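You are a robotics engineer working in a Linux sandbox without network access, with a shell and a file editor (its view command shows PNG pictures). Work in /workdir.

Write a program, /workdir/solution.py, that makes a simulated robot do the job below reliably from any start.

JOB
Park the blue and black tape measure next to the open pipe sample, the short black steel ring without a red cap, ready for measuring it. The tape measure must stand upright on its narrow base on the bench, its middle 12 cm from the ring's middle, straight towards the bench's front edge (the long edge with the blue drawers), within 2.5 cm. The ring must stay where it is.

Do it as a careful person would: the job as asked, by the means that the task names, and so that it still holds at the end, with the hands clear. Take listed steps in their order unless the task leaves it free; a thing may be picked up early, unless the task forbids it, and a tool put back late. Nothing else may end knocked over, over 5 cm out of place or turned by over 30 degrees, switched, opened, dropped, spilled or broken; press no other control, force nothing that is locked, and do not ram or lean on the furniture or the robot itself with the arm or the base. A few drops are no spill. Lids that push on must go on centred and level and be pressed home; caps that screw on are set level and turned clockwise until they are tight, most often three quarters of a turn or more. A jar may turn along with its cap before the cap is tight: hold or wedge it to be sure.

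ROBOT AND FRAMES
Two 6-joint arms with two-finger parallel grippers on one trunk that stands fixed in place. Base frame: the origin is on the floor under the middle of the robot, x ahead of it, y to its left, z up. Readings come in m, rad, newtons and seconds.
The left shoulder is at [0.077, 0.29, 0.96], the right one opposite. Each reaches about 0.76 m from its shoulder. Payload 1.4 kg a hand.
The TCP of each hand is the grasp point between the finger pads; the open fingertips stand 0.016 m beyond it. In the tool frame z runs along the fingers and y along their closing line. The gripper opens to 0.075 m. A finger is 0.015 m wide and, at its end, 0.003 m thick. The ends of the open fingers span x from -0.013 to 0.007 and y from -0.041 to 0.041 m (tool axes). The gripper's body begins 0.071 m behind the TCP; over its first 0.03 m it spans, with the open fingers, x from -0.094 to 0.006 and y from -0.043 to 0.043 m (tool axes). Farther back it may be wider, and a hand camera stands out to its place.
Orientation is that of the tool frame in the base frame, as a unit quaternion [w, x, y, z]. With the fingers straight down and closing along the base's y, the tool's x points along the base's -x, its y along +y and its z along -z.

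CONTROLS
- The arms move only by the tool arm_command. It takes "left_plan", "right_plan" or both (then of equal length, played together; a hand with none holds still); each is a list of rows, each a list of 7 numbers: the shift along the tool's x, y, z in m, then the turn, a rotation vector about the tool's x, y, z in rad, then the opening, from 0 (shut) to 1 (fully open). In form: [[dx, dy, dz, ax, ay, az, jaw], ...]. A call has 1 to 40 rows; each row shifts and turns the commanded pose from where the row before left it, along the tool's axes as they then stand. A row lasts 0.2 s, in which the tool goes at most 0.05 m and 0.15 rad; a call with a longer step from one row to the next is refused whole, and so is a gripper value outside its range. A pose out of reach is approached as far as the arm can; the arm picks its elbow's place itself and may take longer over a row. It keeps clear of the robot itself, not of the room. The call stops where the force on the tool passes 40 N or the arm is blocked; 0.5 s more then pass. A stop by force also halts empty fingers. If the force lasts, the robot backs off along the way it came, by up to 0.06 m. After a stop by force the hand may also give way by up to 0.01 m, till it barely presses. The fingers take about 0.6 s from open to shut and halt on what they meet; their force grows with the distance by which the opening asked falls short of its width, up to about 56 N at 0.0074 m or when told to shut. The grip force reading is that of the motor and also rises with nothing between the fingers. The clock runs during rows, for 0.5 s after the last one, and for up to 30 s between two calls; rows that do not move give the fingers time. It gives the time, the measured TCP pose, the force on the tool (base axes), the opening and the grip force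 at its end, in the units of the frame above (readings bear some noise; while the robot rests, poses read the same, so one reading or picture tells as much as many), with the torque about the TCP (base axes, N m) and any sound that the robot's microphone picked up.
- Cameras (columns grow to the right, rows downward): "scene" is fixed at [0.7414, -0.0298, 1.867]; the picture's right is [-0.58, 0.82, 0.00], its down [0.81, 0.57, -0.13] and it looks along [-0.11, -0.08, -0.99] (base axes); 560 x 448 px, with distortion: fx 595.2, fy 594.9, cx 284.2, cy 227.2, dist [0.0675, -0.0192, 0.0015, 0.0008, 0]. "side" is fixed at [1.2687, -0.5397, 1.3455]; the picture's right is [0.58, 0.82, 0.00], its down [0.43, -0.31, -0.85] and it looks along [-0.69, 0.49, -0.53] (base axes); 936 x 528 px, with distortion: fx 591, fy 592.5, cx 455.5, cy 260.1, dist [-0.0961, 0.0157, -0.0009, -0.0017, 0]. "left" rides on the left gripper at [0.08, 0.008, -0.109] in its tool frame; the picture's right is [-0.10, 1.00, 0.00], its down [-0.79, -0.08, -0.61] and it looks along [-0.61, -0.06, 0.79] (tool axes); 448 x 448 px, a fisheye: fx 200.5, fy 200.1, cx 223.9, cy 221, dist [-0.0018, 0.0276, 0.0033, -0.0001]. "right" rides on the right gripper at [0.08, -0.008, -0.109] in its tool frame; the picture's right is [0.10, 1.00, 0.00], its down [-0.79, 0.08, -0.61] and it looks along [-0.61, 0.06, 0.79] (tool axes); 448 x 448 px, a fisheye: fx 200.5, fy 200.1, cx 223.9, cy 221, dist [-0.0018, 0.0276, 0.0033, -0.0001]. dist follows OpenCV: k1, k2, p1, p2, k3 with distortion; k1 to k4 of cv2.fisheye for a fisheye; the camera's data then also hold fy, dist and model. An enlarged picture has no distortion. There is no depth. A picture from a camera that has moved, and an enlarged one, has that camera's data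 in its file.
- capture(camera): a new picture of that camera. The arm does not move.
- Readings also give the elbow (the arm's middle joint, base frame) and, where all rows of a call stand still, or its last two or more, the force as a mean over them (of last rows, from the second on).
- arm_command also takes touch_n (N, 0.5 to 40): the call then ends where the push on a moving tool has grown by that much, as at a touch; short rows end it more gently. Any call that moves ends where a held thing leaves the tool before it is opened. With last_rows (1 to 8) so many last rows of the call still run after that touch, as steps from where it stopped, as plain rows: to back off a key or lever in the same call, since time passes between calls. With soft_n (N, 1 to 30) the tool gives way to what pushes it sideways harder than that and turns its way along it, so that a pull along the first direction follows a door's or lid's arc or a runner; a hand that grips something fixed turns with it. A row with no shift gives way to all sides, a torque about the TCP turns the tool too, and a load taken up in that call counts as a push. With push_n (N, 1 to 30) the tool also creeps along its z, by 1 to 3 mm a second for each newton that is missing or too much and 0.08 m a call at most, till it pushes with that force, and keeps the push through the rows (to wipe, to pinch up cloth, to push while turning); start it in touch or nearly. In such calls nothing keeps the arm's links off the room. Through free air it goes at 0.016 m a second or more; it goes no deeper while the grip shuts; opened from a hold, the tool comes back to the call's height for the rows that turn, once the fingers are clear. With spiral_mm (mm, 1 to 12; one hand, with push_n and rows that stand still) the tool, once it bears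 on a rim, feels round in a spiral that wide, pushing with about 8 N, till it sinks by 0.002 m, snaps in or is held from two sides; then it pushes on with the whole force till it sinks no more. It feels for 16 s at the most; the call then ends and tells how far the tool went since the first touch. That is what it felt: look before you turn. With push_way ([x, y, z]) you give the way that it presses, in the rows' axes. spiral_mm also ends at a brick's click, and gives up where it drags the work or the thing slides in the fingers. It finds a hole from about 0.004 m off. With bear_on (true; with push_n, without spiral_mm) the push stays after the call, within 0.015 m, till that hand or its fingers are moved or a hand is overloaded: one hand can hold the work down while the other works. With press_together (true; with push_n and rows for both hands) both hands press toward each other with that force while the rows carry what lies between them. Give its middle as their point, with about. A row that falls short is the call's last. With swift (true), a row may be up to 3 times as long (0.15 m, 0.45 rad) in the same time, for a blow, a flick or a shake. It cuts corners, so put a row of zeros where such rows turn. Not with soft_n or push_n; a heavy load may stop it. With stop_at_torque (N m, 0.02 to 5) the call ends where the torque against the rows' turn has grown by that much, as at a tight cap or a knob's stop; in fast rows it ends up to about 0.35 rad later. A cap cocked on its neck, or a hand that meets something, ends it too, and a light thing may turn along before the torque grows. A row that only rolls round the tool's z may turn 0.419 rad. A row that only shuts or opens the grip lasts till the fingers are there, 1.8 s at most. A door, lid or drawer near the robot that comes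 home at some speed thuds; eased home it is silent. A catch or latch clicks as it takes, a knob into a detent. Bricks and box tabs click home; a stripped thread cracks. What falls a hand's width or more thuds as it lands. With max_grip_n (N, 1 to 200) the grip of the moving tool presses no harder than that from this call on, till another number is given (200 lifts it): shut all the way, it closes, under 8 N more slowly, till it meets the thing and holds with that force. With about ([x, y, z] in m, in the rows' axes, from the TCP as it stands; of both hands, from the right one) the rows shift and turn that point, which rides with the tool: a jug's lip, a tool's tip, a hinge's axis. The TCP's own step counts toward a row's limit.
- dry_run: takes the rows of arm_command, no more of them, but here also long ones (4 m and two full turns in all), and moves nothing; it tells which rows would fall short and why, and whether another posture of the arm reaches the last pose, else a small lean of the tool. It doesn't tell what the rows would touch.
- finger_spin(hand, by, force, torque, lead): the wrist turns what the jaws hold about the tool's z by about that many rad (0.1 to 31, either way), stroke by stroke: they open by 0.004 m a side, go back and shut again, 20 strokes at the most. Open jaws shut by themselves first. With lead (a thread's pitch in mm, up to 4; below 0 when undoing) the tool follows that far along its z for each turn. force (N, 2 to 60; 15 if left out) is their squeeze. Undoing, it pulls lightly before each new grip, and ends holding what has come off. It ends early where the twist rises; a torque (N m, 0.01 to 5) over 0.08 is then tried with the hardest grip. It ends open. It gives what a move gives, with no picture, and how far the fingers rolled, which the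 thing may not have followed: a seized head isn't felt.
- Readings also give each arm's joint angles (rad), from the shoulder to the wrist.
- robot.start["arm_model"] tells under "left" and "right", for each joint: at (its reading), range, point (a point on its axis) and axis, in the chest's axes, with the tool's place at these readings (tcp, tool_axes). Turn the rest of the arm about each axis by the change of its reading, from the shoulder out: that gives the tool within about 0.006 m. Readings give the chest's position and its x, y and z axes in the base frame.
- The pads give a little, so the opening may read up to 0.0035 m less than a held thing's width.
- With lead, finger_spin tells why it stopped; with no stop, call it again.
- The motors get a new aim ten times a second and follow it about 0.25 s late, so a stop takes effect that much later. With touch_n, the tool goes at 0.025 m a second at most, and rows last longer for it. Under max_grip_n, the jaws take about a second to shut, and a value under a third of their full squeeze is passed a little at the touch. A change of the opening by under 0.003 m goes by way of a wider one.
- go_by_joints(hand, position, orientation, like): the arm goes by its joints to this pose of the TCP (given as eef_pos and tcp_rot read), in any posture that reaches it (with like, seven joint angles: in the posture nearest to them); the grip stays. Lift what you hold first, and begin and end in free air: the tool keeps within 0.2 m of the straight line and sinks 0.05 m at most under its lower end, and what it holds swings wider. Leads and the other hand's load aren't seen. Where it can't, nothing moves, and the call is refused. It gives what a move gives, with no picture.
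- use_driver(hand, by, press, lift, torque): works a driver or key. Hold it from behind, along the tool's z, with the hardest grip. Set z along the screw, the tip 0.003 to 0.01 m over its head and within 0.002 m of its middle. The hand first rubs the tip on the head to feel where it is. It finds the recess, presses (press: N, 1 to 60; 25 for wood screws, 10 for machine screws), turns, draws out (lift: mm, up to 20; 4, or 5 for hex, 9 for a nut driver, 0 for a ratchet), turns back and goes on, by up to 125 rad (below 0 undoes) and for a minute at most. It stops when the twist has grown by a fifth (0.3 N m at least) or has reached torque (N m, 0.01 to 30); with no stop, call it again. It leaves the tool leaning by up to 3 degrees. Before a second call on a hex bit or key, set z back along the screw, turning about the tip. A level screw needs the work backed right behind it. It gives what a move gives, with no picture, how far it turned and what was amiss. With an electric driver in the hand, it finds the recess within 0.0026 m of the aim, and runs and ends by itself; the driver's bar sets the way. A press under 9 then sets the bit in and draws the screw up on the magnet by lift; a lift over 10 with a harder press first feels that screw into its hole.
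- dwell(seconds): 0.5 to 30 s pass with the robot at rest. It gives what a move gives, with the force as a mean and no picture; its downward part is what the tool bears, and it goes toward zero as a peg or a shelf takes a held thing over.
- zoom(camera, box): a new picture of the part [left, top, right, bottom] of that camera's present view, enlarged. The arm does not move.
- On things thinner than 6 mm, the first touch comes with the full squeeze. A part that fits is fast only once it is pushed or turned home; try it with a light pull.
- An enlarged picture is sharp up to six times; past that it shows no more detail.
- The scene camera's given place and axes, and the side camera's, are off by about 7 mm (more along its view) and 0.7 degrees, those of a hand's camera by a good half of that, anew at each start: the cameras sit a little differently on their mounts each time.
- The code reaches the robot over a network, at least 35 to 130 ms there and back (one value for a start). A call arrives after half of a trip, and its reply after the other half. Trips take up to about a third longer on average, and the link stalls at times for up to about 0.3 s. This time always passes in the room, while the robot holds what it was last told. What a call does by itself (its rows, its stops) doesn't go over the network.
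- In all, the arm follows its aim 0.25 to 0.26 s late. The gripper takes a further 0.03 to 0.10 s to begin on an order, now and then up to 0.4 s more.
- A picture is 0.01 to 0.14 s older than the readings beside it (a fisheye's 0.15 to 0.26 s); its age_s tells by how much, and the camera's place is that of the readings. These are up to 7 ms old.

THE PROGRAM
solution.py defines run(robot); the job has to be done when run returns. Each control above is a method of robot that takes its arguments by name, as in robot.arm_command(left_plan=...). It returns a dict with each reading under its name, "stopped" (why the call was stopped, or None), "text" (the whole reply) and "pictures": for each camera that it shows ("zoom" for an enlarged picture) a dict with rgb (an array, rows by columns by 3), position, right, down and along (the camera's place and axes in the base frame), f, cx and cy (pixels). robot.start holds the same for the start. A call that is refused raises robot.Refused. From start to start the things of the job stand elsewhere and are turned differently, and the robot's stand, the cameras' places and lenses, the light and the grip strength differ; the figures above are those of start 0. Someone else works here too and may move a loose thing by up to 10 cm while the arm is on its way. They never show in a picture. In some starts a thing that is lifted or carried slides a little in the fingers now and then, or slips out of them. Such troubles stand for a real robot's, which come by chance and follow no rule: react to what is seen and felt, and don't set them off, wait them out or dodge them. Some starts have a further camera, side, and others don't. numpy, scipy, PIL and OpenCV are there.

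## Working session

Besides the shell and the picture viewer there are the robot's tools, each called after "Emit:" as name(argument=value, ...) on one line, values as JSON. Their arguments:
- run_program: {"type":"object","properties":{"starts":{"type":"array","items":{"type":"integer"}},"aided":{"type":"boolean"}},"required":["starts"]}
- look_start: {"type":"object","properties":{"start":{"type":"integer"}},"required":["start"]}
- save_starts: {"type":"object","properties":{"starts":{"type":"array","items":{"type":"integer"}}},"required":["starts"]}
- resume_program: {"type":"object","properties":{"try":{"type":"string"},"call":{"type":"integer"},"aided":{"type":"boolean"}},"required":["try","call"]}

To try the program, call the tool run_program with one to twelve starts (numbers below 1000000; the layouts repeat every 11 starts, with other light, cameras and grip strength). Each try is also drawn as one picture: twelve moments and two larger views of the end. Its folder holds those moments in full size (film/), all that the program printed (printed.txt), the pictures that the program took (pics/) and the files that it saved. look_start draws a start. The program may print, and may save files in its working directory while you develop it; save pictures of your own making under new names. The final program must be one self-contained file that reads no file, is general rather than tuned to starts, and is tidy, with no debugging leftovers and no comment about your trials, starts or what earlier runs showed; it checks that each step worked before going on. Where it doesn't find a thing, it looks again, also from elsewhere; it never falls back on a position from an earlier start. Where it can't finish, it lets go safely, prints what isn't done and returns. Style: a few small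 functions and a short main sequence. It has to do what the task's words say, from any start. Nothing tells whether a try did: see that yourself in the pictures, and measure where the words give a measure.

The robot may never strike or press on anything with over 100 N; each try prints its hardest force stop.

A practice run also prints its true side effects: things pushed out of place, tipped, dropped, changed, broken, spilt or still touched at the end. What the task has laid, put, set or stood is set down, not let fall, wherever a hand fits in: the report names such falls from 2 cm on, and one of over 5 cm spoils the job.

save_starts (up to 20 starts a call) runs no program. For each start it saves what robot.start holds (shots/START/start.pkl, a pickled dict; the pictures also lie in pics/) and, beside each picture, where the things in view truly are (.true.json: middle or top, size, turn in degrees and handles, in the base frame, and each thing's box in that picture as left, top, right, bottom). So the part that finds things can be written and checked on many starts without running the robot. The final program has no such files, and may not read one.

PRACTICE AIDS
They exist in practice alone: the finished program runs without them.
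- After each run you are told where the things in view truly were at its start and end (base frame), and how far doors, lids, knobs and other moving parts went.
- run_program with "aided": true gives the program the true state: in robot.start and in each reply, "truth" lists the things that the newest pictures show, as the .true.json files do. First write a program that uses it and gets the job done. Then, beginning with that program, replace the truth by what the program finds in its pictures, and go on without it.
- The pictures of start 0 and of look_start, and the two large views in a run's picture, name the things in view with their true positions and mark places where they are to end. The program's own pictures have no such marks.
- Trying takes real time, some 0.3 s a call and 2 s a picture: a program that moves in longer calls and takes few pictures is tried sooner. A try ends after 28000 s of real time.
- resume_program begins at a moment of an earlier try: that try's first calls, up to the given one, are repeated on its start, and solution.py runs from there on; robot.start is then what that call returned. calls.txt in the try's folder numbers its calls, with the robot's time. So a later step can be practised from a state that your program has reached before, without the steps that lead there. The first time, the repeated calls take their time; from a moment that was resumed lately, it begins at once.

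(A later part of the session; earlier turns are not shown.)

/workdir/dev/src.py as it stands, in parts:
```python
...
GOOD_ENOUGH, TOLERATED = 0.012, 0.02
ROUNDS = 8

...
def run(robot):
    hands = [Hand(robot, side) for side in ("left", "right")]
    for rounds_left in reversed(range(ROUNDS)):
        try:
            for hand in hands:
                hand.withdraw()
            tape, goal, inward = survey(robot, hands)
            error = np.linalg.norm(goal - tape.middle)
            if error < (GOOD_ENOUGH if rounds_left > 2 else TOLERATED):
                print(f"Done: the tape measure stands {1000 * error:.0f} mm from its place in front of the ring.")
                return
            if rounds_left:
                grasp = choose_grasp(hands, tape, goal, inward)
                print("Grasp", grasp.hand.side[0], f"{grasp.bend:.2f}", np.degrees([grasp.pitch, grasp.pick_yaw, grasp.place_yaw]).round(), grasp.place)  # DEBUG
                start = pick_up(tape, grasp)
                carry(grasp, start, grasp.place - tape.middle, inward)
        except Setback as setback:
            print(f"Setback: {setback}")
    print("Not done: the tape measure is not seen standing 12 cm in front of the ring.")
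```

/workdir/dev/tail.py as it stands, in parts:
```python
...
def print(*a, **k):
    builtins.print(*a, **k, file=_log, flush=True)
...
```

```bash
cd /workdir; python dev/sum.py runs/016_* | sed -E 's/<Done: the tape measure stands/<D/; s/from its place in front of the ring//; s/<grip miss /g/g; s/ +/ /g'
```

```text
== runs/016_start35
 S0.65 <SETUP right [ 0.611 -0.103 0.884] -28> s0.50[5 9 6] s0.53[2 4 8] s0.56[5 1 6] g[0. 7. 4.]> h0/d15/t0 h0/d15/t2 h7/d15/t2 h17/d16/t0 h23/d11/t3 h2/d11/t2 h0/d10/t1 S0.55 
 r 0.78 [ 45. -24. 0.] s0.47[ 4 10 4] s0.48[5 5 3] s0.39[7 1 3] g[-3. 4. -3.]> h0/d12/t1 h4/d12/t2 h8/d14/t1 h9/d14/t1 h24/d15/t3 h2/d15/t2 h0/d15/t2 S0.57 <D 10 mm from its place in front of the rin>
 ring [ 0.77 -0.102] final err [4. 9.]
== runs/016_start36
 S0.56 <SETUP left [0.615 0.065 0.884] 14> s0.52[-2 1 2] s0.52[-2 2 4] s0.52[-1 1 2] g[-3. 1. 1.]> h0/d15/t1 h0/d16/t3 h13/d16/t2 h24/d16/t0 h3/d15/t0 h0/d15/t1 S0.50 
 r 0.78 [58. 13. -1.] s0.50[-9 8 29] s0.52[-5 12 27] s0.52[-4 11 23] g[-1. 2. 7.]> h0/d41/t0 h0/d43/t3 h0/d44/t2 h8/d45/t2 <Setback: stopped in row 7 (right hand): the held thing left the tool; > MOVED[-9. -2. -9.] yaw15.0 tilt1 S0.51 
 r 0.78 [54. 15. -1.] s0.45[-4 9 28] s0.48[-4 14 26] s0.48[-2 13 21] g[-1. 3. 7.]> h0/d40/t1 h0/d41/t3 h5/d42/t2 h9/d42/t1 h24/d37/t1 h12/d40/t3 h0/d38/t1 S0.51 
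 r 0.78 [45. -0. -1.] s0.47[ 2 6 22] s0.44[ 2 5 21] s0.39[-2 6 18] g[ 6. -2. 5.]> h0/d35/t1 h0/d36/t3 h7/d37/t2 h12/d37/t1 h29/d37/t2 h5/d37/t1 h0/d36/t1 S0.52 <D 5 mm >
 ring [ 0.699 -0.117] final err [-3. -2.]
== runs/016_start37
 S0.58 <SETUP left [0.579 0.074 0.884] -39> s0.51[-3 -8 12] s0.53[-2 -6 10] s0.46[-4 -6 9] g[ 5. -2. 7.]> h0/d27/t0 h0/d28/t3 h7/d28/t2 h11/d29/t1 <setup stopped in row 12 (left hand): the held thing left the tool; the> MOVED[-26. 30. -13.] yaw-29.0 tilt1 S0.52 
 l 0.78 [ 45. -28. -0.] s0.49[-5 -6 11] s0.49[-5 -7 10] s0.44[-6 -6 9] g[1. 0. 1.]> h0/d23/t1 h0/d23/t3 h8/d24/t2 h13/d24/t1 h27/d24/t3 h1/d24/t3 h0/d24/t2 S0.52 
 r 0.78 [45. -2. -0.] s0.55[-3 -4 0] s0.56[-1 -5 1] s0.60[ 0 -4 2] g[-0. 1. 0.]> h0/d13/t1 h0/d15/t3 h2/d15/t2 h10/d15/t1 <Setback: stopped in row 11 (right hand): the held thing left the tool;> MOVED[ 12. -14. -12.] yaw-1.0 tilt1 S0.54 
 r 0.78 [45. -1. -0.] s0.55[-3 -3 -1] s0.55[-1 -5 0] s0.61[ 1 -4 2] g[-1. 0. -1.]> h0/d12/t1 h0/d14/t2 h12/d14/t2 h6/d14/t2 h16/d13/t1 h8/d13/t0 h0/d11/t0 S0.52 <D 2 mm >
 ring [ 0.747 -0.103] final err [-1. 0.]
== runs/016_start38
 S0.58 <SETUP left [ 0.605 -0.013 0.884] -35> s0.54[ 2 -1 8] s0.57[ 2 -1 7] s0.57[2 3 6] g[-0. -3. 2.]> h0/d20/t1 h0/d20/t3 h8/d21/t2 h15/d21/t1 h20/d23/t2 h0/d23/t0 h0/d22/t0 S0.58 
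 l 0.78 [ 58. -35. -17.] s0.58[ 3 -2 13] s0.52[ 3 -2 11] s0.48[ 2 -1 10] g[ 2. -5. 5.]> h0/d26/t0 h0/d27/t2 h0/d27/t3 h6/d29/t2 h31/d29/t3 h0/d28/t1 h0/d27/t1 S0.53 <D 1 mm >
 ring [ 0.737 -0.073] final err [1. 2.]
== runs/016_start39
 S0.61 <SETUP left [ 0.549 -0.048 0.884] -57> s0.43[ 0 -5 12] s0.47[ 0 -6 10] s0.44[-1 -3 10] g[-1. -7. 2.]> h0/d23/t1 h0/d24/t4 h0/d25/t3 h20/d24/t1 h15/d23/t3 h0/d23/t2 h0/d22/t1 S0.60 
 l 0.78 [ 45. -52. 0.] s0.42[ 7 -6 9] s0.41[ 6 -7 10] s0.45[ 3 -8 9] g[3. 2. 1.]> h0/d23/t0 h0/d23/t3 h6/d24/t2 h13/d24/t1 h26/d30/t7 h-1/d29/t5 h-1/d28/t4 S0.62 
 r 0.78 [45. 2. 0.] s0.56[-11 -5 -2] s0.59[-9 -6 -2] s0.61[-9 -5 0] g[-2. -2. -3.]> h0/d8/t0 h0/d10/t3 h7/d9/t2 h14/d10/t1 h17/d8/t1 h5/d8/t1 h0/d7/t1 S0.47 <D 8 mm >
 ring [ 0.74 -0.106] final err [-5. -6.]
== runs/016_start40
 S0.57 <SETUP right [ 0.572 -0.071 0.884] -20> s0.58[-11 -10 -7] s0.56[ -8 -10 -5] s0.53[-4 -8 -5] g[-4. -0. 1.]> h0/d9/t1 h0/d10/t2 h8/d11/t2 h10/d10/t1 h13/d11/t0 h5/d11/t2 h0/d10/t2 S0.52 
 r 0.78 [ 45. -20. 0.] s0.49[-13 -4 -2] s0.51[-9 -4 -2] s0.49[-6 -1 -2] g[-2. -3. 1.]> h0/d11/t1 h0/d12/t2 h10/d12/t1 h9/d12/t1 h19/d10/t1 h10/d9/t1 h0/d9/t1 S0.50 <D 6 mm >
 ring [ 0.748 -0.122] final err [-4. -3.]
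== runs/016_start41
 S0.49 <SETUP left [0.516 0.016 0.884] -57> s0.48[-3 -4 2] s0.52[-3 -5 3] s0.51[-2 -6 1] g[ 0. -1. 3.]> h0/d16/t1 h0/d16/t3 h12/d16/t1 h13/d15/t2 h1/d15/t0 h0/d15/t1 S0.45 
 l 0.78 [ 45. -57. -0.] s0.43[-4 1 -1] s0.44[-5 1 0] s0.50[-5 -2 0] g[-1. 3. 1.]> h0/d13/t1 h0/d14/t3 h5/d14/t2 h14/d15/t1 h31/d16/t4 h0/d16/t1 h0/d15/t1 S0.52 
 r 0.78 [45. -1. -0.] s0.52[ 0 14 14] s0.52[ 0 8 13] s0.55[-1 6 11] g[-1. 3. -3.]> h0/d21/t0 h3/d21/t3 h11/d22/t1 h5/d23/t2 h18/d24/t2 h3/d23/t1 h0/d22/t2 S0.48 <D 6 mm >
 ring [ 0.728 -0.117] final err [-5. 5.]
== runs/016_start42
 S0.63 <SETUP left [0.504 0.105 0.884] -29> s0.45[-3 -9 11] s0.49[-3 -4 10] s0.50[-4 1 9] g[-2. -2. -5.]> h0/d16/t0 h0/d17/t3 h9/d17/t2 h13/d18/t1 h21/d19/t3 h8/d19/t1 h0/d18/t1 S0.60 
 l 0.78 [ 50. -30. -17.] s0.45[-6 -3 16] s0.47[-8 1 15] s0.45[-6 1 11] g[-0. 0. 5.]> h0/d29/t1 h0/d29/t2 h8/d30/t2 h15/d30/t1 h23/d29/t4 h3/d29/t3 h0/d28/t3 S0.49 <D 4 mm >
 ring [ 0.683 -0.067] final err [1. 5.]
== runs/016_start43
 S0.58 <SETUP left [0.581 0.081 0.884] -34> s0.44[-4 -4 5] s0.50[-3 -6 4] s0.46[-1 -5 3] g[-1. -4. 3.]> h0/d18/t0 h0/d18/t3 h11/d18/t2 h7/d17/t1 h16/d18/t0 h8/d17/t1 h0/d16/t1 S0.53 
 l 0.78 [ 45. -34. -0.] s0.50[-2 -2 1] s0.49[-3 -4 3] s0.50[-3 -6 2] g[0. 2. 1.]> h0/d16/t0 h0/d16/t3 h6/d17/t2 h9/d18/t1 h32/d19/t4 h0/d19/t2 h0/d18/t1 S0.59 
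 r 0.78 [50. -1. 17.] s0.52[-8 -3 6] s0.54[-7 -4 8] s0.48[-2 -4 5] g[-4. 3. 5.]> h0/d21/t0 h0/d23/t3 h5/d23/t2 h11/d24/t1 h29/d24/t2 h0/d23/t1 h0/d22/t0 S0.59 <D 1 mm >
 ring [ 0.795 -0.079] final err [3. 0.]
== runs/016_start44
 S0.63 <SETUP left [0.572 0.053 0.884] 28> s0.53[ 0 -5 -7] s0.54[ 1 1 -4] s0.56[ 3 3 -5] g[-1. -1. 3.]> h0/d10/t1 h0/d10/t3 h11/d10/t2 h19/d9/t2 h0/d9/t1 h0/d7/t1 S0.59 
 r 0.78 [54. 29. 18.] s0.51[-6 6 15] s0.54[-5 4 14] s0.46[-6 4 12] g[1. 1. 3.]> h0/d28/t0 h0/d28/t2 h6/d29/t3 h11/d29/t1 h28/d29/t2 h0/d28/t1 h0/d28/t1 S0.55 <D 8 mm >
 ring [ 0.814 -0.043] final err [-8. 6.]
```

```bash
cd /workdir; sed -i 's/^ROUNDS = 8/ROUNDS = 10/; s/^DARK_SHARE = 0.96 .*/DARK_SHARE = 0.96  # the dark part of the case in a close view, as a share of its full size/' dev/src.py; cp dev/src.py dev/final.py; grep -v "# DEBUG" dev/src.py > solution.py; python -c "import solution"; grep -n "print\|open(" solution.py; awk 'length>120' solution.py; wc -l solution.py; python -m pyflakes solution.py 2>&1 | head; md5sum solution.py
```

```text
456:                print(f"Done: the tape measure stands {1000 * error:.0f} mm from its place in front of the ring.")
463:            print(f"Setback: {setback}")
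464:    print("Not done: the tape measure is not seen standing 12 cm in front of the ring.")
464 solution.py
python3.13: No module named pyflakes
9ac5dfd325726866ba5afee544e52a34  solution.py
```

Emit:
run_program(starts=[200,201,202,203,204,205,206,207,208,209,210,211])

```text
start 200: the program ran to its end; ended at 41 s after 21 calls; force stops 0; side effects: none; picture: runs/017_start200/film.png
truly, at the start (base frame, m): tape measure middle [0.608, 0.002, 0.883], turned 0.0 degrees; checking bench top top [0.765, -0.12, 0.85], turned -90.0 degrees; gauge anvil middle [0.62, -0.4, 0.93], slid to -0.0 (shut 0.0, open 0.062)
truly, at the end (base frame, m): tape measure middle [0.644, -0.102, 0.883], turned 2.0 degrees; checking bench top top [0.765, -0.12, 0.85], turned -90.0 degrees; gauge anvil middle [0.62, -0.4, 0.93], slid to -0.0 (shut 0.0, open 0.062); left bench drawer middle [0.501, -0.445, 0.679], slid to 0.0 (shut 0.0, open 0.34)
truly, parts that move: gauge anvil slides from 0 (shut) to 62 (open) mm: -0 at the start, -0 to -0 on the way, -0 at the end; left bench drawer slides from 0 (shut) to 340 (open) mm: 0 at the start, 0 to 0 on the way, 0 at the end; gauge power key slides from 0 (shut) to 4 (open) mm: -0 at the start, -0 to -0 on the way, -0 at the end
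Done: the tape measure stands 6 mm from its place in front of the ring.

start 201: the program ran to its end; ended at 37 s after 20 calls; force stops 0; side effects: none; picture: runs/017_start201/film.png
truly, at the start (base frame, m): tape measure middle [0.572, -0.003, 0.883], turned 0.0 degrees; checking bench top top [0.715, -0.12, 0.85], turned -90.0 degrees; gauge anvil middle [0.57, -0.4, 0.93], slid to -0.0 (shut 0.0, open 0.062); pipe sample ring middle [0.699, -0.117, 0.88], turned -90.0 degrees; thing middle [0.67, 0.574, 0.879], turned -90.0 degrees
truly, at the end (base frame, m): tape measure middle [0.573, -0.118, 0.883], turned 1.0 degrees; checking bench top top [0.715, -0.12, 0.85], turned -90.0 degrees; gauge anvil middle [0.57, -0.4, 0.93], slid to -0.0 (shut 0.0, open 0.062); left bench drawer middle [0.451, -0.445, 0.679], slid to 0.0 (shut 0.0, open 0.34)
truly, parts that move: gauge anvil slides from 0 (shut) to 62 (open) mm: -0 at the start, -0 to -0 on the way, -0 at the end; left bench drawer slides from 0 (shut) to 340 (open) mm: 0 at the start, 0 to 0 on the way, 0 at the end; gauge power key slides from 0 (shut) to 4 (open) mm: -0 at the start, -0 to -0 on the way, -0 at the end
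Done: the tape measure stands 6 mm from its place in front of the ring.

start 202: the program ran to its end; ended at 65 s after 35 calls; force stops 0; side effects: none; picture: runs/017_start202/film.png
truly, at the start (base frame, m): tape measure middle [0.613, 0.021, 0.883], turned 0.0 degrees; checking bench top top [0.765, -0.12, 0.85], turned -90.0 degrees; gauge anvil middle [0.62, -0.4, 0.93], slid to -0.0 (shut 0.0, open 0.062)
truly, at the end (base frame, m): tape measure middle [0.621, -0.107, 0.883], turned 2.0 degrees; checking bench top top [0.765, -0.12, 0.85], turned -90.0 degrees; gauge anvil middle [0.62, -0.4, 0.93], slid to -0.0 (shut 0.0, open 0.062); sanding block middle [0.48, -0.315, 0.659], turned -85.0 degrees; left bench drawer middle [0.501, -0.445, 0.679], slid to 0.0 (shut 0.0, open 0.34)
truly, parts that move: gauge anvil slides from 0 (shut) to 62 (open) mm: -0 at the start, -0 to -0 on the way, -0 at the end; left bench drawer slides from 0 (shut) to 340 (open) mm: 0 at the start, 0 to 0 on the way, 0 at the end
Setback: stopped in row 16 (right hand): the held thing left the tool; the commanded pose is now the measured one
Done: the tape measure stands 6 mm from its place in front of the ring.

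start 203: the program ran to its end; ended at 37 s after 20 calls; force stops 0; side effects: none; picture: runs/017_start203/film.png
truly, at the start (base frame, m): tape measure middle [0.613, 0.061, 0.883], turned 0.0 degrees; checking bench top top [0.765, -0.07, 0.85], turned -90.0 degrees; gauge anvil middle [0.62, -0.35, 0.93], slid to -0.0 (shut 0.0, open 0.062)
truly, at the end (base frame, m): tape measure middle [0.61, -0.067, 0.883], turned -3.0 degrees; checking bench top top [0.765, -0.07, 0.85], turned -90.0 degrees; gauge anvil middle [0.62, -0.35, 0.93], slid to -0.0 (shut 0.0, open 0.062); left bench drawer middle [0.501, -0.395, 0.679], slid to 0.0 (shut 0.0, open 0.34)
truly, parts that move: gauge anvil slides from 0 (shut) to 62 (open) mm: -0 at the start, -0 to -0 on the way, -0 at the end; left bench drawer slides from 0 (shut) to 340 (open) mm: 0 at the start, 0 to 0 on the way, 0 at the end
Done: the tape measure stands 9 mm from its place in front of the ring.

start 204: the program ran to its end; ended at 37 s after 20 calls; force stops 0; side effects: none; picture: runs/017_start204/film.png
truly, at the start (base frame, m): tape measure middle [0.604, -0.004, 0.883], turned 0.0 degrees; checking bench top top [0.765, -0.12, 0.85], turned -90.0 degrees; gauge anvil middle [0.62, -0.4, 0.93], slid to -0.0 (shut 0.0, open 0.062)
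truly, at the end (base frame, m): tape measure middle [0.617, -0.105, 0.883], turned -1.0 degrees; checking bench top top [0.765, -0.12, 0.85], turned -90.0 degrees; gauge anvil middle [0.62, -0.4, 0.93], slid to -0.0 (shut 0.0, open 0.062); left bench drawer middle [0.501, -0.445, 0.679], slid to 0.0 (shut 0.0, open 0.34)
truly, parts that move: gauge anvil slides from 0 (shut) to 62 (open) mm: -0 at the start, -0 to -0 on the way, -0 at the end; left bench drawer slides from 0 (shut) to 340 (open) mm: 0 at the start, 0 to 0 on the way, 0 at the end; gauge power key slides from 0 (shut) to 4 (open) mm: -0 at the start, -0 to -0 on the way, -0 at the end
Done: the tape measure stands 4 mm from its place in front of the ring.

start 205: the program ran to its end; ended at 41 s after 20 calls; force stops 0; side effects: none; picture: runs/017_start205/film.png
truly, at the start (base frame, m): tape measure middle [0.621, -0.008, 0.883], turned 0.0 degrees; checking bench top top [0.765, -0.12, 0.85], turned -90.0 degrees; gauge anvil middle [0.62, -0.4, 0.93], slid to -0.0 (shut 0.0, open 0.062)
truly, at the end (base frame, m): tape measure middle [0.625, -0.127, 0.883], turned -1.0 degrees; checking bench top top [0.765, -0.12, 0.85], turned -90.0 degrees; gauge anvil middle [0.62, -0.4, 0.93], slid to -0.0 (shut 0.0, open 0.062); sanding block middle [0.48, -0.315, 0.659], turned -85.0 degrees; left bench drawer middle [0.501, -0.445, 0.679], slid to 0.0 (shut 0.0, open 0.34)
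truly, parts that move: gauge anvil slides from 0 (shut) to 62 (open) mm: -0 at the start, -0 to -0 on the way, -0 at the end; left bench drawer slides from 0 (shut) to 340 (open) mm: 0 at the start, 0 to 0 on the way, 0 at the end; gauge power key slides from 0 (shut) to 4 (open) mm: -0 at the start, -0 to -0 on the way, -0 at the end
Done: the tape measure stands 7 mm from its place in front of the ring.

start 206: the program ran to its end; ended at 38 s after 20 calls; force stops 0; side effects: none; picture: runs/017_start206/film.png
truly, at the start (base frame, m): tape measure middle [0.568, 0.019, 0.883], turned 0.0 degrees; checking bench top top [0.715, -0.12, 0.85], turned -90.0 degrees; gauge anvil middle [0.57, -0.4, 0.93], slid to -0.0 (shut 0.0, open 0.062); pipe sample ring middle [0.728, -0.117, 0.88], turned -90.0 degrees
truly, at the end (base frame, m): tape measure middle [0.608, -0.111, 0.883], turned 2.0 degrees; checking bench top top [0.715, -0.12, 0.85], turned -90.0 degrees; gauge anvil middle [0.57, -0.4, 0.93], slid to -0.0 (shut 0.0, open 0.062); left bench drawer middle [0.451, -0.445, 0.679], slid to 0.0 (shut 0.0, open 0.34)
truly, parts that move: gauge anvil slides from 0 (shut) to 62 (open) mm: -0 at the start, -0 to -0 on the way, -0 at the end; left bench drawer slides from 0 (shut) to 340 (open) mm: 0 at the start, 0 to 0 on the way, 0 at the end; gauge power key slides from 0 (shut) to 4 (open) mm: -0 at the start, -0 to -0 on the way, -0 at the end
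Done: the tape measure stands 5 mm from its place in front of the ring.

start 207: the program ran to its end; ended at 37 s after 20 calls; force stops 0; side effects: none; picture: runs/017_start207/film.png
truly, at the start (base frame, m): tape measure middle [0.565, 0.055, 0.883], turned 0.0 degrees; checking bench top top [0.715, -0.07, 0.85], turned -90.0 degrees; gauge anvil middle [0.57, -0.35, 0.93], slid to -0.0 (shut 0.0, open 0.062); pipe sample ring middle [0.683, -0.067, 0.88], turned -90.0 degrees; left bench drawer middle [0.451, -0.395, 0.679], slid to 0.0 (shut 0.0, open 0.34)
truly, at the end (base frame, m): tape measure middle [0.559, -0.067, 0.883], turned 0.0 degrees; checking bench top top [0.715, -0.07, 0.85], turned -90.0 degrees; gauge anvil middle [0.57, -0.35, 0.93], slid to -0.0 (shut 0.0, open 0.062); left bench drawer middle [0.451, -0.395, 0.679], slid to 0.0 (shut 0.0, open 0.34)
truly, parts that move: gauge anvil slides from 0 (shut) to 62 (open) mm: -0 at the start, -0 to -0 on the way, -0 at the end; left bench drawer slides from 0 (shut) to 340 (open) mm: 0 at the start, 0 to 0 on the way, 0 at the end; gauge power key slides from 0 (shut) to 4 (open) mm: -0 at the start, -0 to -0 on the way, -0 at the end
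Done: the tape measure stands 5 mm from its place in front of the ring.

start 208: the program ran to its end; ended at 74 s after 38 calls; force stops 0; side effects: none; picture: runs/017_start208/film.png
truly, at the start (base frame, m): tape measure middle [0.651, 0.054, 0.883], turned 0.0 degrees; checking bench top top [0.815, -0.07, 0.85], turned -90.0 degrees
truly, at the end (base frame, m): tape measure middle [0.679, -0.075, 0.883], turned 18.0 degrees; checking bench top top [0.815, -0.07, 0.85], turned -90.0 degrees; gauge anvil middle [0.67, -0.35, 0.93], slid to -0.0 (shut 0.0, open 0.062); left bench drawer middle [0.551, -0.395, 0.679], slid to 0.0 (shut 0.0, open 0.34)
truly, parts that move: gauge anvil slides from 0 (shut) to 62 (open) mm: -0 at the start, -0 to -0 on the way, -0 at the end; left bench drawer slides from 0 (shut) to 340 (open) mm: 0 at the start, 0 to 0 on the way, 0 at the end; gauge power key slides from 0 (shut) to 4 (open) mm: -0 at the start, -0 to -0 on the way, -0 at the end
Done: the tape measure stands 5 mm from its place in front of the ring.

start 209: the program ran to its end; ended at 74 s after 38 calls; force stops 0; side effects: none; picture: runs/017_start209/film.png
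truly, at the start (base frame, m): tape measure middle [0.66, 0.054, 0.883], turned 0.0 degrees; checking bench top top [0.815, -0.07, 0.85], turned -90.0 degrees
truly, at the end (base frame, m): tape measure middle [0.692, -0.04, 0.883], turned 18.0 degrees; checking bench top top [0.815, -0.07, 0.85], turned -90.0 degrees; gauge anvil middle [0.67, -0.35, 0.93], slid to -0.0 (shut 0.0, open 0.062); left bench drawer middle [0.552, -0.395, 0.679], slid to 0.0 (shut 0.0, open 0.34); sanding block middle [0.53, -0.265, 0.659], turned -85.0 degrees
truly, parts that move: gauge anvil slides from 0 (shut) to 62 (open) mm: -0 at the start, -0 to -0 on the way, -0 at the end; left bench drawer slides from 0 (shut) to 340 (open) mm: 0 at the start, 0 to 0 on the way, 0 at the end; gauge power key slides from 0 (shut) to 4 (open) mm: -0 at the start, -0 to -0 on the way, -0 at the end
Done: the tape measure stands 3 mm from its place in front of the ring.

start 210: the program ran to its end; ended at 37 s after 20 calls; force stops 0; side effects: none; picture: runs/017_start210/film.png
truly, at the start (base frame, m): tape measure middle [0.563, -0.005, 0.883], turned 0.0 degrees; checking bench top top [0.715, -0.12, 0.85], turned -90.0 degrees; gauge anvil middle [0.57, -0.4, 0.93], slid to -0.0 (shut 0.0, open 0.062)
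truly, at the end (base frame, m): tape measure middle [0.598, -0.098, 0.883], turned 1.0 degrees; checking bench top top [0.715, -0.12, 0.85], turned -90.0 degrees; gauge anvil middle [0.57, -0.4, 0.93], slid to -0.0 (shut 0.0, open 0.062); left bench drawer middle [0.452, -0.445, 0.679], slid to 0.0 (shut 0.0, open 0.34)
truly, parts that move: gauge anvil slides from 0 (shut) to 62 (open) mm: -0 at the start, -0 to -0 on the way, -0 at the end; left bench drawer slides from 0 (shut) to 340 (open) mm: 0 at the start, 0 to 0 on the way, 0 at the end; gauge power key slides from 0 (shut) to 4 (open) mm: -0 at the start, -0 to -0 on the way, -0 at the end
Done: the tape measure stands 0 mm from its place in front of the ring.

start 211: the program ran to its end; ended at 41 s after 21 calls; force stops 0; side effects: none; picture: runs/017_start211/film.png
truly, at the start (base frame, m): tape measure middle [0.608, 0.002, 0.883], turned 0.0 degrees; checking bench top top [0.765, -0.12, 0.85], turned -90.0 degrees
truly, at the end (base frame, m): tape measure middle [0.645, -0.095, 0.883], turned 1.0 degrees; checking bench top top [0.765, -0.12, 0.85], turned -90.0 degrees; gauge anvil middle [0.62, -0.4, 0.93], slid to -0.0 (shut 0.0, open 0.062); left bench drawer middle [0.501, -0.445, 0.679], slid to 0.0 (shut 0.0, open 0.34)
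truly, parts that move: gauge anvil slides from 0 (shut) to 62 (open) mm: -0 at the start, -0 to -0 on the way, -0 at the end; left bench drawer slides from 0 (shut) to 340 (open) mm: 0 at the start, 0 to 0 on the way, 0 at the end; gauge power key slides from 0 (shut) to 4 (open) mm: -0 at the start, -0 to -0 on the way, -0 at the end
Done: the tape measure stands 6 mm from its place in front of the ring.
```

```bash
cd /workdir; cat > dev/err.py <<'EOF'
import sys,numpy as np
RING={0:(.814,-.043),1:(.718,-.098),2:(.770,-.102),3:(.699,-.117),4:(.747,-.103),5:(.737,-.073),6:(.740,-.106),7:(.748,-.122),8:(.728,-.117),9:(.683,-.067),10:(.795,-.079)}
for a in sys.argv[1:]:
    n,x,y=a.split(','); r=RING[int(n)%11]; print(n, round(1000*np.hypot(float(x)-r[0]+.12,float(y)-r[1]),1),'mm',end='; ')
EOF
python dev/err.py 200,.644,-.102 201,.573,-.118 202,.621,-.107 203,.61,-.067 204,.617,-.105 205,.625,-.127 206,.608,-.111 207,.559,-.067 208,.679,-.075 209,.692,-.04 210,.598,-.098 211,.645,-.095
```

```text
200 6.0 mm; 201 6.1 mm; 202 7.2 mm; 203 9.2 mm; 204 3.2 mm; 205 5.8 mm; 206 6.0 mm; 207 4.0 mm; 208 5.7 mm; 209 3.6 mm; 210 0.0 mm; 211 8.6 mm; 
```

View /workdir/runs/017_start202/film.png

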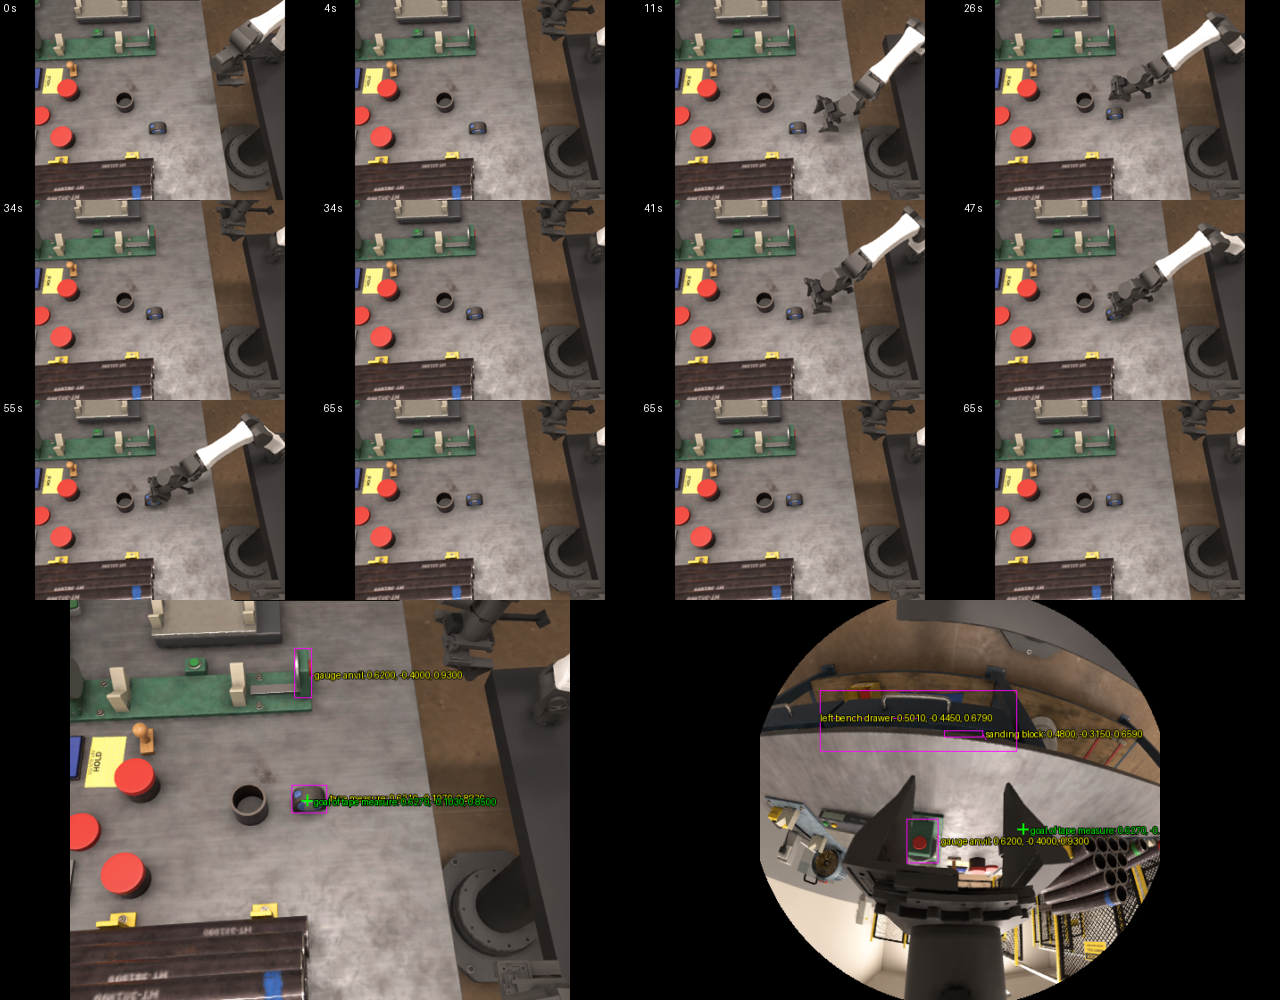

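Emit:
run_program(starts=[1001,5237,9874,20413,33333,47120,58391,120007,345678,500021,777123,912345])

```text
start 1001: the program ran to its end; ended at 78 s after 38 calls; force stops 0; side effects: none; picture: runs/018_start1001/film.png
truly, at the start (base frame, m): tape measure middle [0.66, 0.054, 0.883], turned 0.0 degrees; checking bench top top [0.815, -0.07, 0.85], turned -90.0 degrees; gauge anvil middle [0.67, -0.35, 0.93], slid to -0.0 (shut 0.0, open 0.062)
truly, at the end (base frame, m): tape measure middle [0.697, -0.039, 0.883], turned 18.0 degrees; checking bench top top [0.815, -0.07, 0.85], turned -90.0 degrees; gauge anvil middle [0.67, -0.35, 0.93], slid to -0.0 (shut 0.0, open 0.062); left bench drawer middle [0.551, -0.395, 0.679], slid to 0.0 (shut 0.0, open 0.34); sanding block middle [0.53, -0.265, 0.659], turned -85.0 degrees
truly, parts that move: gauge anvil slides from 0 (shut) to 62 (open) mm: -0 at the start, -0 to -0 on the way, -0 at the end; left bench drawer slides from 0 (shut) to 340 (open) mm: 0 at the start, 0 to 0 on the way, 0 at the end; gauge power key slides from 0 (shut) to 4 (open) mm: -0 at the start, -0 to -0 on the way, -0 at the end
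Done: the tape measure stands 4 mm from its place in front of the ring.

start 5237: the program ran to its end; ended at 38 s after 20 calls; force stops 0; side effects: none; picture: runs/018_start5237/film.png
truly, at the start (base frame, m): tape measure middle [0.563, -0.005, 0.883], turned 0.0 degrees; checking bench top top [0.715, -0.12, 0.85], turned -90.0 degrees; gauge anvil middle [0.57, -0.4, 0.93], slid to -0.0 (shut 0.0, open 0.062); pipe sample ring middle [0.718, -0.098, 0.88], turned -90.0 degrees
truly, at the end (base frame, m): tape measure middle [0.602, -0.088, 0.883], turned 0.0 degrees; checking bench top top [0.715, -0.12, 0.85], turned -90.0 degrees; gauge anvil middle [0.57, -0.4, 0.93], slid to -0.0 (shut 0.0, open 0.062); left bench drawer middle [0.451, -0.445, 0.679], slid to 0.0 (shut 0.0, open 0.34)
truly, parts that move: gauge anvil slides from 0 (shut) to 62 (open) mm: -0 at the start, -0 to -0 on the way, -0 at the end; left bench drawer slides from 0 (shut) to 340 (open) mm: 0 at the start, 0 to 0 on the way, 0 at the end; gauge power key slides from 0 (shut) to 4 (open) mm: -0 at the start, -0 to -0 on the way, -0 at the end
Done: the tape measure stands 11 mm from its place in front of the ring.

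start 9874: the program ran to its end; ended at 40 s after 20 calls; force stops 0; side effects: none; picture: runs/018_start9874/film.png
truly, at the start (base frame, m): tape measure middle [0.621, -0.008, 0.883], turned 0.0 degrees; checking bench top top [0.765, -0.12, 0.85], turned -90.0 degrees; gauge anvil middle [0.62, -0.4, 0.93], slid to -0.0 (shut 0.0, open 0.062)
truly, at the end (base frame, m): tape measure middle [0.623, -0.123, 0.883], turned 0.0 degrees; checking bench top top [0.765, -0.12, 0.85], turned -90.0 degrees; gauge anvil middle [0.62, -0.4, 0.93], slid to -0.0 (shut 0.0, open 0.062); sanding block middle [0.48, -0.315, 0.659], turned -85.0 degrees; left bench drawer middle [0.501, -0.445, 0.679], slid to 0.0 (shut 0.0, open 0.34)
truly, parts that move: gauge anvil slides from 0 (shut) to 62 (open) mm: -0 at the start, -0 to -0 on the way, -0 at the end; left bench drawer slides from 0 (shut) to 340 (open) mm: 0 at the start, 0 to 0 on the way, 0 at the end; gauge power key slides from 0 (shut) to 4 (open) mm: -0 at the start, -0 to -0 on the way, -0 at the end
Done: the tape measure stands 5 mm from its place in front of the ring.

start 20413: the program ran to its end; ended at 40 s after 20 calls; force stops 0; side effects: none; picture: runs/018_start20413/film.png
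truly, at the start (base frame, m): tape measure middle [0.568, 0.019, 0.883], turned 0.0 degrees; checking bench top top [0.715, -0.12, 0.85], turned -90.0 degrees; gauge anvil middle [0.57, -0.4, 0.93], slid to -0.0 (shut 0.0, open 0.062)
truly, at the end (base frame, m): tape measure middle [0.603, -0.109, 0.883], turned 3.0 degrees; checking bench top top [0.715, -0.12, 0.85], turned -90.0 degrees; gauge anvil middle [0.57, -0.4, 0.93], slid to -0.0 (shut 0.0, open 0.062); left bench drawer middle [0.451, -0.445, 0.679], slid to 0.0 (shut 0.0, open 0.34)
truly, parts that move: gauge anvil slides from 0 (shut) to 62 (open) mm: -0 at the start, -0 to -0 on the way, -0 at the end; left bench drawer slides from 0 (shut) to 340 (open) mm: 0 at the start, 0 to 0 on the way, 0 at the end; gauge power key slides from 0 (shut) to 4 (open) mm: -0 at the start, -0 to -0 on the way, -0 at the end
Done: the tape measure stands 9 mm from its place in front of the ring.

start 33333: the program ran to its end; ended at 36 s after 19 calls; force stops 0; side effects: none; picture: runs/018_start33333/film.png
truly, at the start (base frame, m): tape measure middle [0.572, -0.003, 0.883], turned 0.0 degrees; checking bench top top [0.715, -0.12, 0.85], turned -90.0 degrees; gauge anvil middle [0.57, -0.4, 0.93], slid to -0.0 (shut 0.0, open 0.062); pipe sample ring middle [0.699, -0.117, 0.88], turned -90.0 degrees
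truly, at the end (base frame, m): tape measure middle [0.574, -0.111, 0.883], turned 0.0 degrees; checking bench top top [0.715, -0.12, 0.85], turned -90.0 degrees; gauge anvil middle [0.57, -0.4, 0.93], slid to -0.0 (shut 0.0, open 0.062); left bench drawer middle [0.451, -0.445, 0.679], slid to 0.0 (shut 0.0, open 0.34)
truly, parts that move: gauge anvil slides from 0 (shut) to 62 (open) mm: -0 at the start, -0 to -0 on the way, -0 at the end; left bench drawer slides from 0 (shut) to 340 (open) mm: 0 at the start, 0 to 0 on the way, 0 at the end; gauge power key slides from 0 (shut) to 4 (open) mm: -0 at the start, -0 to -0 on the way, -0 at the end
Done: the tape measure stands 5 mm from its place in front of the ring.

start 47120: the program ran to its end; ended at 38 s after 20 calls; force stops 0; side effects: none; picture: runs/018_start47120/film.png
truly, at the start (base frame, m): tape measure middle [0.621, -0.008, 0.883], turned 0.0 degrees; checking bench top top [0.765, -0.12, 0.85], turned -90.0 degrees; gauge anvil middle [0.62, -0.4, 0.93], slid to -0.0 (shut 0.0, open 0.062)
truly, at the end (base frame, m): tape measure middle [0.625, -0.12, 0.883], turned -1.0 degrees; checking bench top top [0.765, -0.12, 0.85], turned -90.0 degrees; gauge anvil middle [0.62, -0.4, 0.93], slid to -0.0 (shut 0.0, open 0.062); sanding block middle [0.48, -0.315, 0.659], turned -85.0 degrees; left bench drawer middle [0.501, -0.445, 0.679], slid to 0.0 (shut 0.0, open 0.34)
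truly, parts that move: gauge anvil slides from 0 (shut) to 62 (open) mm: -0 at the start, -0 to -0 on the way, -0 at the end; left bench drawer slides from 0 (shut) to 340 (open) mm: 0 at the start, 0 to 0 on the way, 0 at the end; gauge power key slides from 0 (shut) to 4 (open) mm: -0 at the start, -0 to -0 on the way, -0 at the end
Done: the tape measure stands 4 mm from its place in front of the ring.

start 58391: the program ran to its end; ended at 37 s after 20 calls; force stops 0; side effects: none; picture: runs/018_start58391/film.png
truly, at the start (base frame, m): tape measure middle [0.572, -0.003, 0.883], turned 0.0 degrees; checking bench top top [0.715, -0.12, 0.85], turned -90.0 degrees; gauge anvil middle [0.57, -0.4, 0.93], slid to -0.0 (shut 0.0, open 0.062); pipe sample ring middle [0.699, -0.117, 0.88], turned -90.0 degrees
truly, at the end (base frame, m): tape measure middle [0.57, -0.108, 0.883], turned 0.0 degrees; checking bench top top [0.715, -0.12, 0.85], turned -90.0 degrees; gauge anvil middle [0.57, -0.4, 0.93], slid to -0.0 (shut 0.0, open 0.062); left bench drawer middle [0.451, -0.445, 0.679], slid to 0.0 (shut 0.0, open 0.34)
truly, parts that move: gauge anvil slides from 0 (shut) to 62 (open) mm: -0 at the start, -0 to -0 on the way, -0 at the end; left bench drawer slides from 0 (shut) to 340 (open) mm: 0 at the start, 0 to 0 on the way, 0 at the end; gauge power key slides from 0 (shut) to 4 (open) mm: -0 at the start, -0 to -0 on the way, -0 at the end
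Done: the tape measure stands 11 mm from its place in front of the ring.

start 120007: the program ran to its end; ended at 38 s after 20 calls; force stops 0; side effects: none; picture: runs/018_start120007/film.png
truly, at the start (base frame, m): tape measure middle [0.568, 0.019, 0.883], turned 0.0 degrees; checking bench top top [0.715, -0.12, 0.85], turned -90.0 degrees; gauge anvil middle [0.57, -0.4, 0.93], slid to -0.0 (shut 0.0, open 0.062); thing middle [0.67, 0.574, 0.879], turned -90.0 degrees
truly, at the end (base frame, m): tape measure middle [0.606, -0.111, 0.883], turned 1.0 degrees; checking bench top top [0.715, -0.12, 0.85], turned -90.0 degrees; gauge anvil middle [0.57, -0.4, 0.93], slid to -0.0 (shut 0.0, open 0.062); left bench drawer middle [0.451, -0.445, 0.679], slid to 0.0 (shut 0.0, open 0.34)
truly, parts that move: gauge anvil slides from 0 (shut) to 62 (open) mm: -0 at the start, -0 to -0 on the way, -0 at the end; left bench drawer slides from 0 (shut) to 340 (open) mm: 0 at the start, 0 to 0 on the way, 0 at the end; gauge power key slides from 0 (shut) to 4 (open) mm: -0 at the start, -0 to -0 on the way, -0 at the end
Done: the tape measure stands 7 mm from its place in front of the ring.

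start 345678: the program ran to its end; ended at 65 s after 37 calls; force stops 0; side effects: none; picture: runs/018_start345678/film.png
truly, at the start (base frame, m): tape measure middle [0.572, -0.003, 0.883], turned 0.0 degrees; checking bench top top [0.715, -0.12, 0.85], turned -90.0 degrees; gauge anvil middle [0.57, -0.4, 0.93], slid to -0.0 (shut 0.0, open 0.062); pipe sample ring middle [0.699, -0.117, 0.88], turned -90.0 degrees; thing middle [0.67, 0.574, 0.879], turned -90.0 degrees
truly, at the end (base frame, m): tape measure middle [0.577, -0.124, 0.883], turned -1.0 degrees; checking bench top top [0.715, -0.12, 0.85], turned -90.0 degrees; gauge anvil middle [0.57, -0.4, 0.93], slid to -0.0 (shut 0.0, open 0.062); left bench drawer middle [0.451, -0.445, 0.679], slid to 0.0 (shut 0.0, open 0.34)
truly, parts that move: gauge anvil slides from 0 (shut) to 62 (open) mm: -0 at the start, -0 to -0 on the way, -0 at the end; left bench drawer slides from 0 (shut) to 340 (open) mm: 0 at the start, 0 to 0 on the way, 0 at the end; gauge power key slides from 0 (shut) to 4 (open) mm: -0 at the start, -0 to -0 on the way, -0 at the end
Done: the tape measure stands 7 mm from its place in front of the ring.

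start 500021: the program ran to its end; ended at 41 s after 20 calls; force stops 0; side effects: none; picture: runs/018_start500021/film.png
truly, at the start (base frame, m): tape measure middle [0.613, 0.061, 0.883], turned 0.0 degrees; checking bench top top [0.765, -0.07, 0.85], turned -90.0 degrees; gauge anvil middle [0.62, -0.35, 0.93], slid to -0.0 (shut 0.0, open 0.062)
truly, at the end (base frame, m): tape measure middle [0.613, -0.075, 0.883], turned -3.0 degrees; checking bench top top [0.765, -0.07, 0.85], turned -90.0 degrees; gauge anvil middle [0.62, -0.35, 0.93], slid to -0.0 (shut 0.0, open 0.062); left bench drawer middle [0.501, -0.395, 0.679], slid to 0.0 (shut 0.0, open 0.34); sanding block middle [0.48, -0.265, 0.659], turned -85.0 degrees
truly, parts that move: gauge anvil slides from 0 (shut) to 62 (open) mm: -0 at the start, -0 to -0 on the way, -0 at the end; left bench drawer slides from 0 (shut) to 340 (open) mm: 0 at the start, 0 to 0 on the way, 0 at the end; gauge power key slides from 0 (shut) to 4 (open) mm: -0 at the start, -0 to -0 on the way, -0 at the end
Done: the tape measure stands 3 mm from its place in front of the ring.

start 777123: the program ran to its end; ended at 38 s after 20 calls; force stops 0; side effects: none; picture: runs/018_start777123/film.png
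truly, at the start (base frame, m): tape measure middle [0.604, -0.004, 0.883], turned 0.0 degrees; checking bench top top [0.765, -0.12, 0.85], turned -90.0 degrees; gauge anvil middle [0.62, -0.4, 0.93], slid to -0.0 (shut 0.0, open 0.062)
truly, at the end (base frame, m): tape measure middle [0.616, -0.107, 0.883], turned 0.0 degrees; checking bench top top [0.765, -0.12, 0.85], turned -90.0 degrees; gauge anvil middle [0.62, -0.4, 0.93], slid to -0.0 (shut 0.0, open 0.062); sanding block middle [0.48, -0.315, 0.659], turned -85.0 degrees; left bench drawer middle [0.501, -0.445, 0.679], slid to 0.0 (shut 0.0, open 0.34)
truly, parts that move: gauge anvil slides from 0 (shut) to 62 (open) mm: -0 at the start, -0 to -0 on the way, -0 at the end; left bench drawer slides from 0 (shut) to 340 (open) mm: 0 at the start, 0 to 0 on the way, 0 at the end
Done: the tape measure stands 3 mm from its place in front of the ring.

start 912345: the program ran to its end; ended at 41 s after 20 calls; force stops 0; side effects: none; picture: runs/018_start912345/film.png
truly, at the start (base frame, m): tape measure middle [0.613, 0.061, 0.883], turned 0.0 degrees; checking bench top top [0.765, -0.07, 0.85], turned -90.0 degrees
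truly, at the end (base frame, m): tape measure middle [0.613, -0.073, 0.883], turned -1.0 degrees; checking bench top top [0.765, -0.07, 0.85], turned -90.0 degrees; gauge anvil middle [0.62, -0.35, 0.93], slid to -0.0 (shut 0.0, open 0.062); left bench drawer middle [0.501, -0.395, 0.679], slid to 0.0 (shut 0.0, open 0.34)
truly, parts that move: gauge anvil slides from 0 (shut) to 62 (open) mm: -0 at the start, -0 to -0 on the way, -0 at the end; left bench drawer slides from 0 (shut) to 340 (open) mm: 0 at the start, 0 to 0 on the way, 0 at the end; gauge power key slides from 0 (shut) to 4 (open) mm: -0 at the start, -0 to -0 on the way, -0 at the end
Done: the tape measure stands 3 mm from its place in front of the ring.
```

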